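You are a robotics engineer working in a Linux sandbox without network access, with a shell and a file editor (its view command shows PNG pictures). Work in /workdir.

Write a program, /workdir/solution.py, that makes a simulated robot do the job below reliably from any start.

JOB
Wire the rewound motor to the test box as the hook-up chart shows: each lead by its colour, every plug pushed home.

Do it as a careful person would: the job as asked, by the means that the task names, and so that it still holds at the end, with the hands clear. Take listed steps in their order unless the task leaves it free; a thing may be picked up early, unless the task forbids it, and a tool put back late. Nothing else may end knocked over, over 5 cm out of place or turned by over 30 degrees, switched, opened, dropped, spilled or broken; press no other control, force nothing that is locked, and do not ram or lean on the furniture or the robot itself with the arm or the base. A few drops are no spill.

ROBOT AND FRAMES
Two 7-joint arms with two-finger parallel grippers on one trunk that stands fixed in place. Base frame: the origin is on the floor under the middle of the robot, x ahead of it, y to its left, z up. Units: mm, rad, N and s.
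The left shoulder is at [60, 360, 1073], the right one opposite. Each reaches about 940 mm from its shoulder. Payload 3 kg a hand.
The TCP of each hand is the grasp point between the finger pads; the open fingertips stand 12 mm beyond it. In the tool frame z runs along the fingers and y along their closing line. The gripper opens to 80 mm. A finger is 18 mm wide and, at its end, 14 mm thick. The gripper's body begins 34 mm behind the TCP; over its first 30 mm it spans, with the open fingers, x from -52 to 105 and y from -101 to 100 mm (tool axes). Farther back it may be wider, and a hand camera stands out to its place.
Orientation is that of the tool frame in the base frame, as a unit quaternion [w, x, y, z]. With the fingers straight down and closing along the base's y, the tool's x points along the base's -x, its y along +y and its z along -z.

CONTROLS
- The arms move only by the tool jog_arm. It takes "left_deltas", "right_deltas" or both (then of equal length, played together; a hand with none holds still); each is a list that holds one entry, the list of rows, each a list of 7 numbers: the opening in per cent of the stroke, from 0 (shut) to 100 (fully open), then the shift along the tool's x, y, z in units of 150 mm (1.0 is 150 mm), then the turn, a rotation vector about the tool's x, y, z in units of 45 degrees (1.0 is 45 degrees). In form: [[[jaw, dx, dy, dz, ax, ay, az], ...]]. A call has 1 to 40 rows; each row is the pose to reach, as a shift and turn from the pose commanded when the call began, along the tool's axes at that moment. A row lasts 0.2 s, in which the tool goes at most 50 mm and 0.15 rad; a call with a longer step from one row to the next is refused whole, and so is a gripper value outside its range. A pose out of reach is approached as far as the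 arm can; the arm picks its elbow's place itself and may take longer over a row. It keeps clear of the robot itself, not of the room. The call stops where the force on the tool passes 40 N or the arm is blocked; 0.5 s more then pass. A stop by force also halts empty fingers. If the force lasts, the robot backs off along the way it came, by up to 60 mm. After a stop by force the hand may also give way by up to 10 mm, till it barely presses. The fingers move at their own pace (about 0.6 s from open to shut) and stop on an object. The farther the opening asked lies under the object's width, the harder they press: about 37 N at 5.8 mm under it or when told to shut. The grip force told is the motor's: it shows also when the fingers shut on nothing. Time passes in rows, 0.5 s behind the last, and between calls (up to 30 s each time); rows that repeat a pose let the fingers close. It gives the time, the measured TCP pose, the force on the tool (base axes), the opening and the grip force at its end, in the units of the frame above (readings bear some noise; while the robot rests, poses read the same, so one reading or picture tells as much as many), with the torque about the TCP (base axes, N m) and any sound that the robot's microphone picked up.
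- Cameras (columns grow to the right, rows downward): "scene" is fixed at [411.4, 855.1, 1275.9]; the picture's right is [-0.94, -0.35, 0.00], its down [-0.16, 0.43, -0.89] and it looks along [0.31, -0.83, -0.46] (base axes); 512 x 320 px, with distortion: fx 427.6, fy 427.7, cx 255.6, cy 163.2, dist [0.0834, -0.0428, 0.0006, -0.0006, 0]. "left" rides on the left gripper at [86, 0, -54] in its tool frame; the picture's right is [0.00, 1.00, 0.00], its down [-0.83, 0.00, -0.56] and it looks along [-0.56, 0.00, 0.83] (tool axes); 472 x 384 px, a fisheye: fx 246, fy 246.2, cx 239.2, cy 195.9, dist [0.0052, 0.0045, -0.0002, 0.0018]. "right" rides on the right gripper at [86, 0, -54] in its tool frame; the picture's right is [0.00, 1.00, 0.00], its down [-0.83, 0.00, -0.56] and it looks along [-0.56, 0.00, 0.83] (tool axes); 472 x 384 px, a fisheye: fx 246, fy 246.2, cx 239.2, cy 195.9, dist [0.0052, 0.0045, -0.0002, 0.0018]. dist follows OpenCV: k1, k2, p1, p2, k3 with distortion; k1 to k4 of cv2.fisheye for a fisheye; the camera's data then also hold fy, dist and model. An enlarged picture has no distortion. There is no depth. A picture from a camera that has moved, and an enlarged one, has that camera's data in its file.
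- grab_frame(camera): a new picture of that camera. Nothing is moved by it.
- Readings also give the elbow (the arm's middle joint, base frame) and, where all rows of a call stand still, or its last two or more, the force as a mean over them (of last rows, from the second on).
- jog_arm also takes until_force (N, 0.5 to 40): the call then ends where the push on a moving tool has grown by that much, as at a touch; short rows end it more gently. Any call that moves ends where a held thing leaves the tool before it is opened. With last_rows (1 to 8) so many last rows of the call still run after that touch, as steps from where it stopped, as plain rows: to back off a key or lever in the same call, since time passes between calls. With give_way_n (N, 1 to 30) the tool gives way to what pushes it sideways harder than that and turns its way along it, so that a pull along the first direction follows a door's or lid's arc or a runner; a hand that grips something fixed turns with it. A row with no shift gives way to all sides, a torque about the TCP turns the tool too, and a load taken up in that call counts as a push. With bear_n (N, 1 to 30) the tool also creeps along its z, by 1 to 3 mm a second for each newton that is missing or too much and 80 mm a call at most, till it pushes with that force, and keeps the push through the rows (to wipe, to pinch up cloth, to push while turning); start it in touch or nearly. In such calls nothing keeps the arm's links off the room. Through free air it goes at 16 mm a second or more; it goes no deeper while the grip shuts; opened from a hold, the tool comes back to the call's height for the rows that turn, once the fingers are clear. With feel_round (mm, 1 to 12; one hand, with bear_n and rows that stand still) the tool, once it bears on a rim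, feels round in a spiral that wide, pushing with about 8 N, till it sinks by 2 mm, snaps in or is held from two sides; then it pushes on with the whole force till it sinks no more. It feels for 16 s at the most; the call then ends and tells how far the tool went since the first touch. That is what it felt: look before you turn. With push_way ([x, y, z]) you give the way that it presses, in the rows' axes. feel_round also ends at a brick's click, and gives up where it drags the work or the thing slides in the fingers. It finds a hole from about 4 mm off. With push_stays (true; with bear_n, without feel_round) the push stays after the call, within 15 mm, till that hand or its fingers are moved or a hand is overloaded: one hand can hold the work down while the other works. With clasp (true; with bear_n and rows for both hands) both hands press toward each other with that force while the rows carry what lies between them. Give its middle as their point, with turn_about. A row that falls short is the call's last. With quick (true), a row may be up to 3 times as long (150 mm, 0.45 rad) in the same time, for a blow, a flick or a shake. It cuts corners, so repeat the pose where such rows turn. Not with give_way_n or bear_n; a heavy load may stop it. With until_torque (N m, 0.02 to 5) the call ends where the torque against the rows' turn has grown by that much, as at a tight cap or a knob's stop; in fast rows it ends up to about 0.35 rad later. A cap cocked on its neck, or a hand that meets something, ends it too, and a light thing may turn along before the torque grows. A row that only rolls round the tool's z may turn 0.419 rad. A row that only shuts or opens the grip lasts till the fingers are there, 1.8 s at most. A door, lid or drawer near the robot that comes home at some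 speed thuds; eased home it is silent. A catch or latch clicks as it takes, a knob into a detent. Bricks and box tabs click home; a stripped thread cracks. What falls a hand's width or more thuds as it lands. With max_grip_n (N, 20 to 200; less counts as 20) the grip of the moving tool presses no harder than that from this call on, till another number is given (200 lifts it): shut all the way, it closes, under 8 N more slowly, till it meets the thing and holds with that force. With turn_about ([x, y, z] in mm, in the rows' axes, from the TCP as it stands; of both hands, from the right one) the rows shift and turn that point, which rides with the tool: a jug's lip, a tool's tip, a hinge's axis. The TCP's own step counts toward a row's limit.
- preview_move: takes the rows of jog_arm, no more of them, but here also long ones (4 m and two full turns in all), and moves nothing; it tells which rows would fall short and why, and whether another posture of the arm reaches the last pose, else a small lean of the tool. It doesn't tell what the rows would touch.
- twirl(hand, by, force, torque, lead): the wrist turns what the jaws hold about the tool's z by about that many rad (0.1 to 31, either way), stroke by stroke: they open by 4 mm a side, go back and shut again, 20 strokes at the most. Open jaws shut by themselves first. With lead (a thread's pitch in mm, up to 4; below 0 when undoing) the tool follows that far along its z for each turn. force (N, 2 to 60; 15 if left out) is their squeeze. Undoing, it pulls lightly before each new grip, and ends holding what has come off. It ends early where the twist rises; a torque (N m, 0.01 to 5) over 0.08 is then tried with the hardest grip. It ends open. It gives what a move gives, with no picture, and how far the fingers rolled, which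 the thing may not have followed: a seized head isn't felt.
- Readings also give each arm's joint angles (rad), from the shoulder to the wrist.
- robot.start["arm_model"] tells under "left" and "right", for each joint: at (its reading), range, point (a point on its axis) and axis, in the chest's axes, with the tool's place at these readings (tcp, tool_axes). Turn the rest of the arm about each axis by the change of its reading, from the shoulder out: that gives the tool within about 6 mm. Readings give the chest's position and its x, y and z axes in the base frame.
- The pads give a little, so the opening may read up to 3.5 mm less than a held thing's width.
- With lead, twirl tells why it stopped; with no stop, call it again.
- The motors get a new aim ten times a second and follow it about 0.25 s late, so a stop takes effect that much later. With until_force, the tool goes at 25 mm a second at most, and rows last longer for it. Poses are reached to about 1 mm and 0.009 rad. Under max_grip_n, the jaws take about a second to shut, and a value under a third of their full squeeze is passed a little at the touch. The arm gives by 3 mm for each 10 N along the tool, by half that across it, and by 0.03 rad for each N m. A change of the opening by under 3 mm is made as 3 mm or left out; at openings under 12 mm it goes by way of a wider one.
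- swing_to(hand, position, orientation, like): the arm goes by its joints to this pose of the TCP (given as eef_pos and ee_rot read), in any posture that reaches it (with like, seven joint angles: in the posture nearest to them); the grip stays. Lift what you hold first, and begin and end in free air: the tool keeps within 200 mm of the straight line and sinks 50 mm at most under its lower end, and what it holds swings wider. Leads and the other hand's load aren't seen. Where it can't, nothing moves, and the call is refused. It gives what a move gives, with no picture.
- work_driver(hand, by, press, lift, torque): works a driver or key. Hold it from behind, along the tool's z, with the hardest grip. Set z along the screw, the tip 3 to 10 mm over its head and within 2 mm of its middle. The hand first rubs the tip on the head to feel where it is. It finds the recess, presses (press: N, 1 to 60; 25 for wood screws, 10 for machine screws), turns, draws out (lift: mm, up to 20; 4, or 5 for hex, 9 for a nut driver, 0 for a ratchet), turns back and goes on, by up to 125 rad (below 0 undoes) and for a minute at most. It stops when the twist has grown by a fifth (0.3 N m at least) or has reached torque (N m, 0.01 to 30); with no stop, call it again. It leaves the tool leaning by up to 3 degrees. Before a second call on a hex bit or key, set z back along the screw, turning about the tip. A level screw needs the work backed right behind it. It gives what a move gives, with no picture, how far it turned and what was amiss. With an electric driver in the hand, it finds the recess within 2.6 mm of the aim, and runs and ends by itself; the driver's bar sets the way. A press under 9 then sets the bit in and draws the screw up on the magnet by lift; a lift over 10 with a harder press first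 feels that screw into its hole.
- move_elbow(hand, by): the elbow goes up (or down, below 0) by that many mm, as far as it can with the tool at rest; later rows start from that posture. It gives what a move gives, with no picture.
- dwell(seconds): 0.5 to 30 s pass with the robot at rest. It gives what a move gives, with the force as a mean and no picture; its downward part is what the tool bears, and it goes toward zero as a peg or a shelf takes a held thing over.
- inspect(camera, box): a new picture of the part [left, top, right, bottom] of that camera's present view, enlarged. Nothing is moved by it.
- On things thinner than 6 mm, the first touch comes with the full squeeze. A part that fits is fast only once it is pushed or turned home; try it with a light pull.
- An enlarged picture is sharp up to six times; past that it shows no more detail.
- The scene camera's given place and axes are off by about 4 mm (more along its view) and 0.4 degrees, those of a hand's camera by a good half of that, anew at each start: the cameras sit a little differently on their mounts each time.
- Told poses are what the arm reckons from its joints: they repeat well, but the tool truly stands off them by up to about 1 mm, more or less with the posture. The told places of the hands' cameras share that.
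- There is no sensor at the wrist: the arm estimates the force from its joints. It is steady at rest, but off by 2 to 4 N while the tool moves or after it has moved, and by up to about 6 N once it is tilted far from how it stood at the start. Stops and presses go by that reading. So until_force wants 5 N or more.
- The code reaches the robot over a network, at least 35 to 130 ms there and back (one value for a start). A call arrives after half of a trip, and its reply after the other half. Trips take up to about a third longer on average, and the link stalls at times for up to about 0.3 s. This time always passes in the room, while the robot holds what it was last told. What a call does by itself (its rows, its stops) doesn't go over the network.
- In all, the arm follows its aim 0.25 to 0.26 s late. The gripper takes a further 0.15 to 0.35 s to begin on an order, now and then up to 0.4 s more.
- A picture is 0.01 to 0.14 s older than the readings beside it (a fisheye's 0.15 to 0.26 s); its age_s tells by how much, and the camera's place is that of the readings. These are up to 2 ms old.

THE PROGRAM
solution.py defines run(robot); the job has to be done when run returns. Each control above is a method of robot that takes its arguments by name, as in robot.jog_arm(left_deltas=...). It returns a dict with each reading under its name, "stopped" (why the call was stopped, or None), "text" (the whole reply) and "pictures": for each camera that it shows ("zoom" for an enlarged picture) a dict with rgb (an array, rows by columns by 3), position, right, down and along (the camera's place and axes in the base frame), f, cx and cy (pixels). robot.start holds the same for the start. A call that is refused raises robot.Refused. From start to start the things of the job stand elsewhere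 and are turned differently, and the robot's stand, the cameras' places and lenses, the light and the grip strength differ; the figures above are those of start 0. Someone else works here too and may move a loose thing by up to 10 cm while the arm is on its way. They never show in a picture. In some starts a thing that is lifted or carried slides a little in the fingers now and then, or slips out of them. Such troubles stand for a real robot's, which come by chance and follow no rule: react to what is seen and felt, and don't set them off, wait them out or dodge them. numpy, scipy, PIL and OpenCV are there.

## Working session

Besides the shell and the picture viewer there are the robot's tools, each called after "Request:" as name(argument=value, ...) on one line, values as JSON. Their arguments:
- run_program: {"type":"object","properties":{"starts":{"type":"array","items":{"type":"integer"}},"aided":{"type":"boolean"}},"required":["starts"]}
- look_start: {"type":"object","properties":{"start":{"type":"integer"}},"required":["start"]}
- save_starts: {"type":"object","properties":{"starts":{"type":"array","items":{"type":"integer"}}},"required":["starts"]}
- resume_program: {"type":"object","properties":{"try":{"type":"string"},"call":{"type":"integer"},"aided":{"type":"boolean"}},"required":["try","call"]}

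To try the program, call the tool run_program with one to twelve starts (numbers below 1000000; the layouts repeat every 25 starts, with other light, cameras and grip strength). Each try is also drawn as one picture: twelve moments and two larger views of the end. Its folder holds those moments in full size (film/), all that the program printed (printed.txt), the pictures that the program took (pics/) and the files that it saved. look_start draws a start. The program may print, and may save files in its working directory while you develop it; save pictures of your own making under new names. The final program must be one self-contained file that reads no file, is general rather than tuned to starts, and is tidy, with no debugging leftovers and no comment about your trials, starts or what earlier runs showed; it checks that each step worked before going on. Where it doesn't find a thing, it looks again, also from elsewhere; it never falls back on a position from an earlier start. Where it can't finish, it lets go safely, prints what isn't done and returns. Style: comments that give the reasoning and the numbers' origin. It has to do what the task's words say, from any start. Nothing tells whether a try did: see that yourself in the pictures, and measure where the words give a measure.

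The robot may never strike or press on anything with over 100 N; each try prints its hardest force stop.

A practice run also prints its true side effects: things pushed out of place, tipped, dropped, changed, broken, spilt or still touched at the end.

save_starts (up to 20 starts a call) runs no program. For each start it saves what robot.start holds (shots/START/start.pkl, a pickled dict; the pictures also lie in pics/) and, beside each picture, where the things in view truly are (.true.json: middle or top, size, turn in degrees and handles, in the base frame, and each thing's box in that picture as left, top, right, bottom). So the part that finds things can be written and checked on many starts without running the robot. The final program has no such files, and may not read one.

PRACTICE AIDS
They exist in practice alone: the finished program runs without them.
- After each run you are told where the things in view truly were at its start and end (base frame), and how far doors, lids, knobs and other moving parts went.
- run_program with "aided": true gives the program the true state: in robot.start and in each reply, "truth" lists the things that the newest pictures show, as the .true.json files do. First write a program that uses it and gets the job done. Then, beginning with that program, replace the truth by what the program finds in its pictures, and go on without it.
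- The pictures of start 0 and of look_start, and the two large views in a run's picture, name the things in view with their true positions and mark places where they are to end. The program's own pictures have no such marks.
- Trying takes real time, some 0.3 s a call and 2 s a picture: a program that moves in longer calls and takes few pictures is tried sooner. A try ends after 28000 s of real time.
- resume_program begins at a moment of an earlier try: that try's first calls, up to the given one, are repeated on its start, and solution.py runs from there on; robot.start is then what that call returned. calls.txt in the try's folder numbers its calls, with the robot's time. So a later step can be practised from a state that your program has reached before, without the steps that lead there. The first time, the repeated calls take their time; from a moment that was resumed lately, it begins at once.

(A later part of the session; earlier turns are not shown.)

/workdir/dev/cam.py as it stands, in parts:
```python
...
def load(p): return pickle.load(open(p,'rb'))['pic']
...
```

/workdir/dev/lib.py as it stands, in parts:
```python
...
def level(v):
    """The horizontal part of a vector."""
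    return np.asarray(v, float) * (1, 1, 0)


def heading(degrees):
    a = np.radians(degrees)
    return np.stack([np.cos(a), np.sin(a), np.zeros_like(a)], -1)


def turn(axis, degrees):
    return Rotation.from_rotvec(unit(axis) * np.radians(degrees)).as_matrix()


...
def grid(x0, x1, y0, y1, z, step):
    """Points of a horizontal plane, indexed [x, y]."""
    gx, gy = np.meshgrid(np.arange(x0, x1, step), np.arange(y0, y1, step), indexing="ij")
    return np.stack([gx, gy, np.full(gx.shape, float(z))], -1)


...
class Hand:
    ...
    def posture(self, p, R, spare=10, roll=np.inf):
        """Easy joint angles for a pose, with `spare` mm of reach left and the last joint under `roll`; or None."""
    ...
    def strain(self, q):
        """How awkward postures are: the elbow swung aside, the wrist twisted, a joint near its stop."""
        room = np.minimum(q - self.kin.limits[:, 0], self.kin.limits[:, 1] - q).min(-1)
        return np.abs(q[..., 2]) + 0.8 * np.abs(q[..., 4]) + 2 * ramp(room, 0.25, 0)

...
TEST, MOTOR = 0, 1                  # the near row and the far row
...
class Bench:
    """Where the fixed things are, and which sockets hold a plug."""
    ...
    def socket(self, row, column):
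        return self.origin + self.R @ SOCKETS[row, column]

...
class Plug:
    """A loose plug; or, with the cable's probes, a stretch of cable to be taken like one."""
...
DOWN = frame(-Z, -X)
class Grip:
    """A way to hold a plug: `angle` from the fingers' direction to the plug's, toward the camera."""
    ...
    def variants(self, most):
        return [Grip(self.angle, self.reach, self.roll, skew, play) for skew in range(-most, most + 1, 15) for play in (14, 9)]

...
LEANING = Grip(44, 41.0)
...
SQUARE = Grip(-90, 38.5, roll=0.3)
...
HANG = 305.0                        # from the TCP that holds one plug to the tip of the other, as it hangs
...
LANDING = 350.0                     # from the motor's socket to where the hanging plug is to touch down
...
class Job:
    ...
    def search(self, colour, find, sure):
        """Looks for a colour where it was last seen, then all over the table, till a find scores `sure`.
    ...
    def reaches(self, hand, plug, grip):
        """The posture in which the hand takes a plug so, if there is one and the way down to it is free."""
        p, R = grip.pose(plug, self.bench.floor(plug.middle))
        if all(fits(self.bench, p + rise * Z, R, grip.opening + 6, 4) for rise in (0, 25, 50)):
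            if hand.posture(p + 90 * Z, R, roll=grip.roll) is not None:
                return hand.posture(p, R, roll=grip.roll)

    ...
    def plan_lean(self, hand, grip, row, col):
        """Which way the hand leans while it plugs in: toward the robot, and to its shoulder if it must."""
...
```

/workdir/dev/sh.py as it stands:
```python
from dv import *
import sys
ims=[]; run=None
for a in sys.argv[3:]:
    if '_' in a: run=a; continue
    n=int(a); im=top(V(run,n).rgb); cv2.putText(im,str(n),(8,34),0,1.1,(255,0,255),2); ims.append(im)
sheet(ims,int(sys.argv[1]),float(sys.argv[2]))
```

```bash
cd /workdir/dev && W=330 ./lg2.sh 064_start179 2 40 | sed 's/ 724\]/]/g; s/ s 1.00//g; s/<grip //g; s/<\(yellow\|black\|red\|white\|green\|blue\) /</g' | cut -c1-230
```

```text
[9] black 1 False | s [<[702 -241] yaw 99 s 0.86>, <[745 -233] yaw 98 s 0.79>] | pick right <[702 -241] yaw 99 s 0.86> 44 skew 0 open 26> | rest <[769 -204] yaw -120> way -100 low 14.0 | IN right clear 0.55 misses 1 press 22 err [
[18] black 0 False | s [<[773 -191] yaw -136 s 0.77>] | ready right (<[773 -191] yaw -136 s 0.77>, -90 skew 0 open 26>) | 
[20] yellow 1 False | s [<[716 248] yaw -73 s 0.92>, <[755 259] yaw -68 s 0.86>] | pick left <[716 248] yaw -73 s 0.92> 44 skew 0 open 26> | rest <[754 201] yaw 124> way 104 low 14.0 | IN left clear 0.82 misses 0 press 22 err [1.6
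[29] yellow 0 False | s [<[736 259] yaw 110 s 0.90>] | ready left (<[736 259] yaw 110 s 0.90>, -90 skew 30 open 38>) | 
[31] yellow 0 True | s [<[736 259] yaw 111 s 0.88>] | pick left <[736 259] yaw 111 s 0.88> -90 skew 30 open 38> | 
    [35] ! With the yellow lead, something lies under the fingers beside the yellow plug; looking again. 
[35] yellow 0 True | s [<[736 258] yaw 111 s 0.89>] | pick left <[736 258] yaw 111 s 0.89> -90 skew 30 open 38> | 
    [39] ! With the yellow lead, something lies under the fingers beside the yellow plug; looking again. 
[39] yellow 0 True | s [<[736 258] yaw 111 s 0.88>] | 
    [41] ! lay again yellow 
    [41] ! heard: pop rest <[709 184] yaw 136> way 116 low 14.0 | IN left clear 0.87 misses 1 press 22 err [0.81 -0.08 -16.06] leap 6.09 reach 43.8 | 
[46] yellow 0 True | s [<[678 229] yaw 121 s 0.93>] | 
    [48] ! lay again yellow 
    [48] ! heard: pop rest <[801 207] yaw 112> way 92 low 14.0 | IN left clear 0.86 misses 3 press 22 err [-0.49 -0.39 -15.83] leap 5.69 reach 41.7 | 
[53] yellow 0 True | s [<[806 258] yaw 87 s 0.83>] | 
    [55] ! lay again yellow 
    [55] ! heard: pop rest <[754 201] yaw 124> way 104 low 14.0 | IN left clear 0.85 misses 1 press 24 err [0.21 0.26 -16.69] leap 8.01 reach 39.8 | 
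[60] yellow 0 True | s [<[745 252] yaw 102 s 0.90>] | 
    [62] ! lay again yellow 
    [62] ! heard: pop rest <[801 207] yaw 112> way 92 low 14.0 | IN left clear 0.83 misses 0 press 22 err [0.01 -0.01 -16.33] leap 6.59 reach 37.8 | 
[67] yellow 0 True | s [<[790 261] yaw 88 s 0.91>] | move to <[709 184] yaw 116> | pick left <[790 261] yaw 88 s 0.91> -90 skew 0 open 26> | 
[71] black 0 True | s [<[774 -190] yaw -136 s 0.79>] | pick right <[774 -190] yaw -136 s 0.79> -90 skew 0 open 26> | IN right clear 0.68 misses 0 press 20 err [0.28 -0.09 -16.47] leap 7.08 reach 40.6 | 
[80] yellow 0 True | s [<[709 183] yaw 114 s 0.91>] | move to <[709 184] yaw 116> | pick left <[709 183] yaw 114 s 0.91> 90 skew 0 open 26> | 
[84] yellow 0 True | s [<[714 187] yaw 112 s 0.91>] | move to <[709 184] yaw 116> | pick left <[714 187] yaw 112 s 0.91> 115 skew 0 open 26> | 
[88] yellow 0 True | s [<[713 188] yaw 113 s 0.91>] | pick left <[713 188] yaw 113 s 0.91> -90 skew 15 open 31> | 
    [92] ! With the yellow lead, something lies under the fingers beside the yellow plug; looking again. 
[92] yellow 0 True | s [<[712 189] yaw 113 s 0.91>] | move to <[709 184] yaw 116> | pick left <[712 189] yaw 113 s 0.91> 115 skew 0 open 26> | 
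    [96] ! With the yellow lead, something lies under the fingers beside the yellow plug; looking again. 
[96] yellow 0 True | s [<[712 189] yaw 113 s 0.91>] | move to <[709 184] yaw 116> | pick left <[712 189] yaw 113 s 0.91> -115 skew 0 open 21> | 
[100] yellow 0 True | s [<[713 188] yaw 113 s 0.90>] | move to <[709 184] yaw 116> | pick left <[713 188] yaw 113 s 0.90> 115 skew 0 open 26> | 
    [104] ! With the yellow lead, something lies under the fingers beside the yellow plug; looking again. 
[104] yellow 0 True | s [<[713 188] yaw 112 s 0.91>] | move to <[709 184] yaw 116> | pick left <[713 188] yaw 112 s 0.91> -115 skew 0 open 26> | 
[108] red 1 False | s [<[657 187] yaw -171 s 0.74>, <[652 201] yaw -165 s 0.72>] | move to <[604 259] yaw -90> | pick right <[657 187] yaw -171 s 0.74> -135 skew -15 open 31> | 
    [112] ! With the red lead, something lies under the fingers beside the red plug; looking again. 
[112] red 1 False | s [<[657 187] yaw -172 s 0.74>, <[652 201] yaw -165 s 0.73>] | move to <[604 259] yaw -90> | pick left <[652 201] yaw -165 s 0.73> -65 skew -45 open 49> | 
    [116] ! With the red lead, the fingers did not close on the red lead alone; looking again. 
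[116] red 1 False | s [<[645 208] yaw 166 s 0.83>, <[659 190] yaw 160 s 0.80>] | move to <[634 289] yaw -90> | pick left <[645 208] yaw 166 s 0.83> -90 skew 0 open 26> | 
    [120] ! With the red lead, something lies under the fingers beside the red plug; looking again. 
[120] red 1 False | s [<[644 208] yaw 167 s 0.81>, <[660 189] yaw 161 s 0.79>] | move to <[604 289] yaw -90> | pick right <[660 189] yaw 161 s 0.79> -135 skew 0 open 26> | 
```

```bash
cd /workdir/dev && python3 sh.py 4 0.5 064_start179 30 35 47 54 61 68 81 109 && cp m1.png m2.png; f=/workdir/runs/064_start184/printed.txt; awk '/===== green 0 True/,/===== white 0 True/' $f | grep picture | tail -9 | awk '{print $2}' | xargs python3 sh.py 5 0.4 064_start184
```

```text
(no output)
```

View /workdir/dev/m2.png

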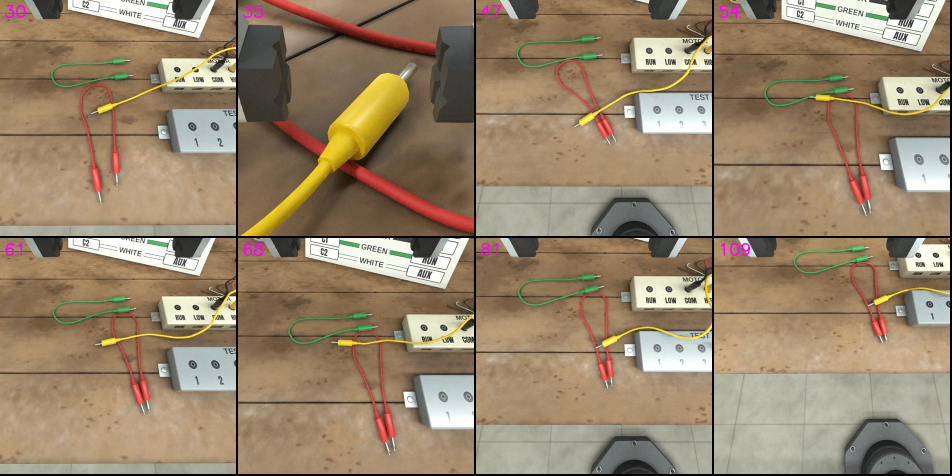

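View /workdir/dev/m1.png

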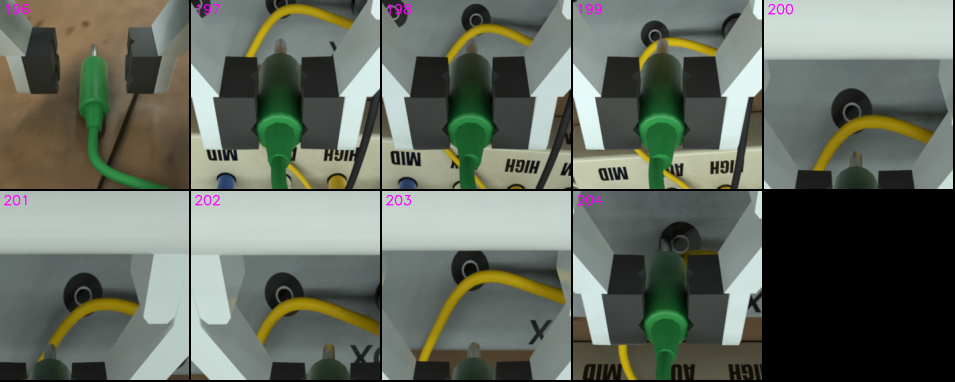

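```bash
cd /workdir/dev && ls /workdir/shots | head -20; cat > t40.py <<'E'
import pickle, numpy as np, lib
from lib import *
class Rb:
    start=pickle.load(open('/workdir/shots/9/start.pkl','rb'))
    class Refused(Exception): pass
for org in ((697,-100,760),(697,-150,760)):
    job=Job(Rb); b=job.bench=job.left.bench=job.right.bench=Bench(np.array(org,float),0)
    print(org,'MOTOR able',[[job.plan_lean(h,LEANING,MOTOR,c) is not None for c in range(6)] for h in job.hands])
    print('TEST able',[[job.plan_lean(h,SQUARE,TEST,c) is not None for c in range(6)] for h in job.hands])
    for y in (80,40,0,-40):
        s=''
        for yaw in (-90,-75,-60,-45,-30):
            pl=Plug('yellow',b.origin+(-4,y,6),heading(float(yaw)))
            L=job.reaches(job.left,pl,LEANING) is not None
            L2=job.reaches(job.left,pl,Grip(90,33.)) is not None
            R=[(g.skew,round(float(job.right.strain(q)),1)) for g in LEANING.variants(30)[::2] if (q:=job.reaches(job.right,pl,g)) is not None]
            print(y,yaw,int(L),int(L2),R)
    for a in (96,104,116):
        land=level(b.socket(1,3))+LANDING*heading(float(a))-55*X+(b.table+HANG+30)*Z
        print(a,[job.right.posture(land,turn(Z,35)@turn(Y,-t)@DOWN) is not None for t in (0,15,30,44)])
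E
python3 t40.py
```

```text
0
1
10
11
2
3
4
5
6
7
8
9
(697, -100, 760) MOTOR able [[True, True, True, False, False, False], [False, False, True, True, True, True]]
TEST able [[True, True, True, True, True, True], [True, True, True, True, True, True]]
80 -90 1 1 [(15, 0.6), (30, 0.7)]
80 -75 1 1 [(0, 0.6), (15, 0.7), (30, 0.9)]
80 -60 1 1 [(-15, 0.6), (0, 0.7), (15, 0.9), (30, 1.0)]
80 -45 1 1 [(-30, 0.6), (-15, 0.7), (0, 0.9), (15, 1.1), (30, 0.9)]
80 -30 1 1 [(-30, 0.7), (-15, 0.9), (0, 1.1), (15, 0.9), (30, 0.8)]
40 -90 1 1 [(15, 0.6), (30, 0.8)]
40 -75 1 1 [(0, 0.6), (15, 0.8), (30, 0.9)]
40 -60 1 1 [(-30, 0.5), (-15, 0.6), (0, 0.8), (15, 0.9), (30, 1.0)]
40 -45 1 1 [(-30, 0.6), (-15, 0.8), (0, 0.9), (15, 1.0), (30, 0.9)]
40 -30 1 1 [(-30, 0.8), (-15, 0.9), (0, 1.0), (15, 0.9), (30, 0.8)]
0 -90 1 1 [(0, 0.5), (15, 0.7), (30, 0.8)]
0 -75 1 1 [(-15, 0.5), (0, 0.7), (15, 0.8), (30, 1.0)]
0 -60 1 1 [(-30, 0.5), (-15, 0.7), (0, 0.8), (15, 1.0), (30, 1.0)]
0 -45 1 1 [(-30, 0.7), (-15, 0.8), (0, 1.0), (15, 1.0), (30, 0.9)]
0 -30 1 1 [(-30, 0.8), (-15, 1.0), (0, 1.0), (15, 0.9), (30, 1.1)]
-40 -90 1 0 [(-15, 0.4), (0, 0.6), (15, 0.7), (30, 0.9)]
-40 -75 1 0 [(-30, 0.4), (-15, 0.6), (0, 0.7), (15, 0.8), (30, 1.0)]
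-40 -60 1 0 [(-30, 0.6), (-15, 0.7), (0, 0.8), (15, 1.0), (30, 1.0)]
-40 -45 1 0 [(-30, 0.7), (-15, 0.8), (0, 1.1), (15, 1.0), (30, 0.9)]
-40 -30 1 0 [(-30, 0.8), (-15, 1.1), (0, 1.0), (15, 0.9), (30, 1.7)]
96 [False, False, False, True]
104 [False, False, True, True]
116 [False, True, True, True]
(697, -150, 760) MOTOR able [[True, True, False, False, False, False], [False, False, True, True, True, True]]
TEST able [[True, True, True, True, True, False], [True, True, True, True, True, True]]
80 -90 1 1 [(0, 0.5), (15, 0.6), (30, 0.8)]
80 -75 1 1 [(-15, 0.5), (0, 0.6), (15, 0.8), (30, 0.9)]
80 -60 1 1 [(-30, 0.5), (-15, 0.6), (0, 0.8), (15, 0.9), (30, 1.0)]
80 -45 1 1 [(-30, 0.6), (-15, 0.8), (0, 0.9), (15, 1.0), (30, 0.9)]
80 -30 1 1 [(-30, 0.8), (-15, 0.9), (0, 1.0), (15, 0.9), (30, 0.7)]
40 -90 1 1 [(0, 0.5), (15, 0.7), (30, 0.8)]
40 -75 1 0 [(-15, 0.5), (0, 0.7), (15, 0.8), (30, 1.0)]
40 -60 1 1 [(-30, 0.5), (-15, 0.7), (0, 0.8), (15, 1.0), (30, 1.0)]
40 -45 1 1 [(-30, 0.7), (-15, 0.8), (0, 1.0), (15, 1.0), (30, 0.9)]
40 -30 1 1 [(-30, 0.8), (-15, 1.0), (0, 1.0), (15, 0.9), (30, 1.3)]
0 -90 1 0 [(-15, 0.4), (0, 0.6), (15, 0.7), (30, 0.9)]
0 -75 1 0 [(-30, 0.4), (-15, 0.6), (0, 0.7), (15, 0.9), (30, 1.1)]
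0 -60 1 0 [(-30, 0.6), (-15, 0.7), (0, 0.9), (15, 1.1), (30, 1.0)]
0 -45 1 0 [(-30, 0.7), (-15, 0.9), (0, 1.1), (15, 1.0), (30, 0.9)]
0 -30 1 0 [(-30, 0.9), (-15, 1.1), (0, 1.0), (15, 0.9), (30, 1.9)]
-40 -90 1 0 [(-30, 0.4), (-15, 0.5), (0, 0.6), (15, 0.7), (30, 0.9)]
-40 -75 1 0 [(-30, 0.5), (-15, 0.6), (0, 0.8), (15, 0.9), (30, 1.1)]
-40 -60 1 0 [(-30, 0.6), (-15, 0.8), (0, 0.9), (15, 1.1), (30, 0.9)]
-40 -45 1 0 [(-30, 0.8), (-15, 0.9), (0, 1.1), (15, 0.9), (30, 0.9)]
-40 -30 1 0 [(-30, 0.9), (-15, 1.1), (0, 0.9), (15, 0.9), (30, 2.0)]
96 [False, False, True, True]
104 [False, True, True, True]
116 [True, True, True, True]
```

View /workdir/shots/11/pics/000_scene.png

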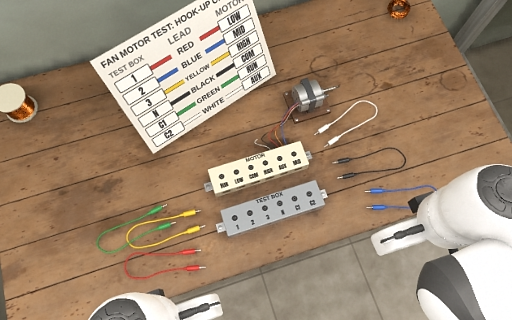

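```bash
cd /workdir/dev && cat > t41.py <<'E'
import json,cv2,numpy as np,glob,re
from lib import grid
org={}
for f in sorted(glob.glob('/workdir/runs/0[3-6]*/printed.txt')):
    s=int(re.search(r'start(\d+)',f).group(1))%25
    for l in open(f):
        if l.startswith('touch'):
            v=[float(x) for x in re.findall(r'-?\d+\.?\d*',l)]; org[s]=np.round(np.array(v[1:3])/50)*50-(3,0); break
print({k:v.tolist() for k,v in sorted(org.items())})
ims=[]
for s in range(12):
    if s not in org: ims.append(np.zeros_like(ims[-1])); continue
    d=json.load(open(f'/workdir/shots/{s}/pics/000_scene.json')); im=cv2.imread(f'/workdir/shots/{s}/pics/000_scene.png')
    P=grid(-250,550,-900,900,720,5.5)+(*org[s],0)
    c=(P-np.array(d['position']))@np.array([d['right'],d['down'],d['along']]).T
    uv=cv2.projectPoints(c.reshape(-1,3),np.zeros(3),np.zeros(3),np.array([[d['f'],0,d['cx']],[0,d['fy'],d['cy']],[0,0,1]]),np.array(d['dist']))[0].reshape(*P.shape[:2],2).astype(np.float32)
    uv[np.hypot(c[...,0],c[...,1])>c[...,2]]=-1
    o=np.ascontiguousarray(cv2.remap(im,uv,None,cv2.INTER_LINEAR)[::-1,::-1])
    px=lambda x,y:(int((900-y)/5.5),int((550-x)/5.5))
    for sg in (1,-1): cv2.rectangle(o,px(-30,sg*190),px(100,sg*580),(255,255,0),1)
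    ims.append(o)
cv2.imwrite('m1.png',np.vstack([np.hstack(ims[i:i+3]) for i in range(0,12,3)]))
E
python3 t41.py
```

```text
{0: [647.0, -50.0], 1: [697.0, -150.0], 2: [647.0, -0.0], 3: [647.0, -0.0], 4: [697.0, -0.0], 5: [647.0, -100.0], 6: [647.0, -0.0], 7: [647.0, -0.0], 8: [697.0, -100.0], 9: [697.0, -100.0], 10: [647.0, -150.0], 11: [697.0, -100.0]}
```

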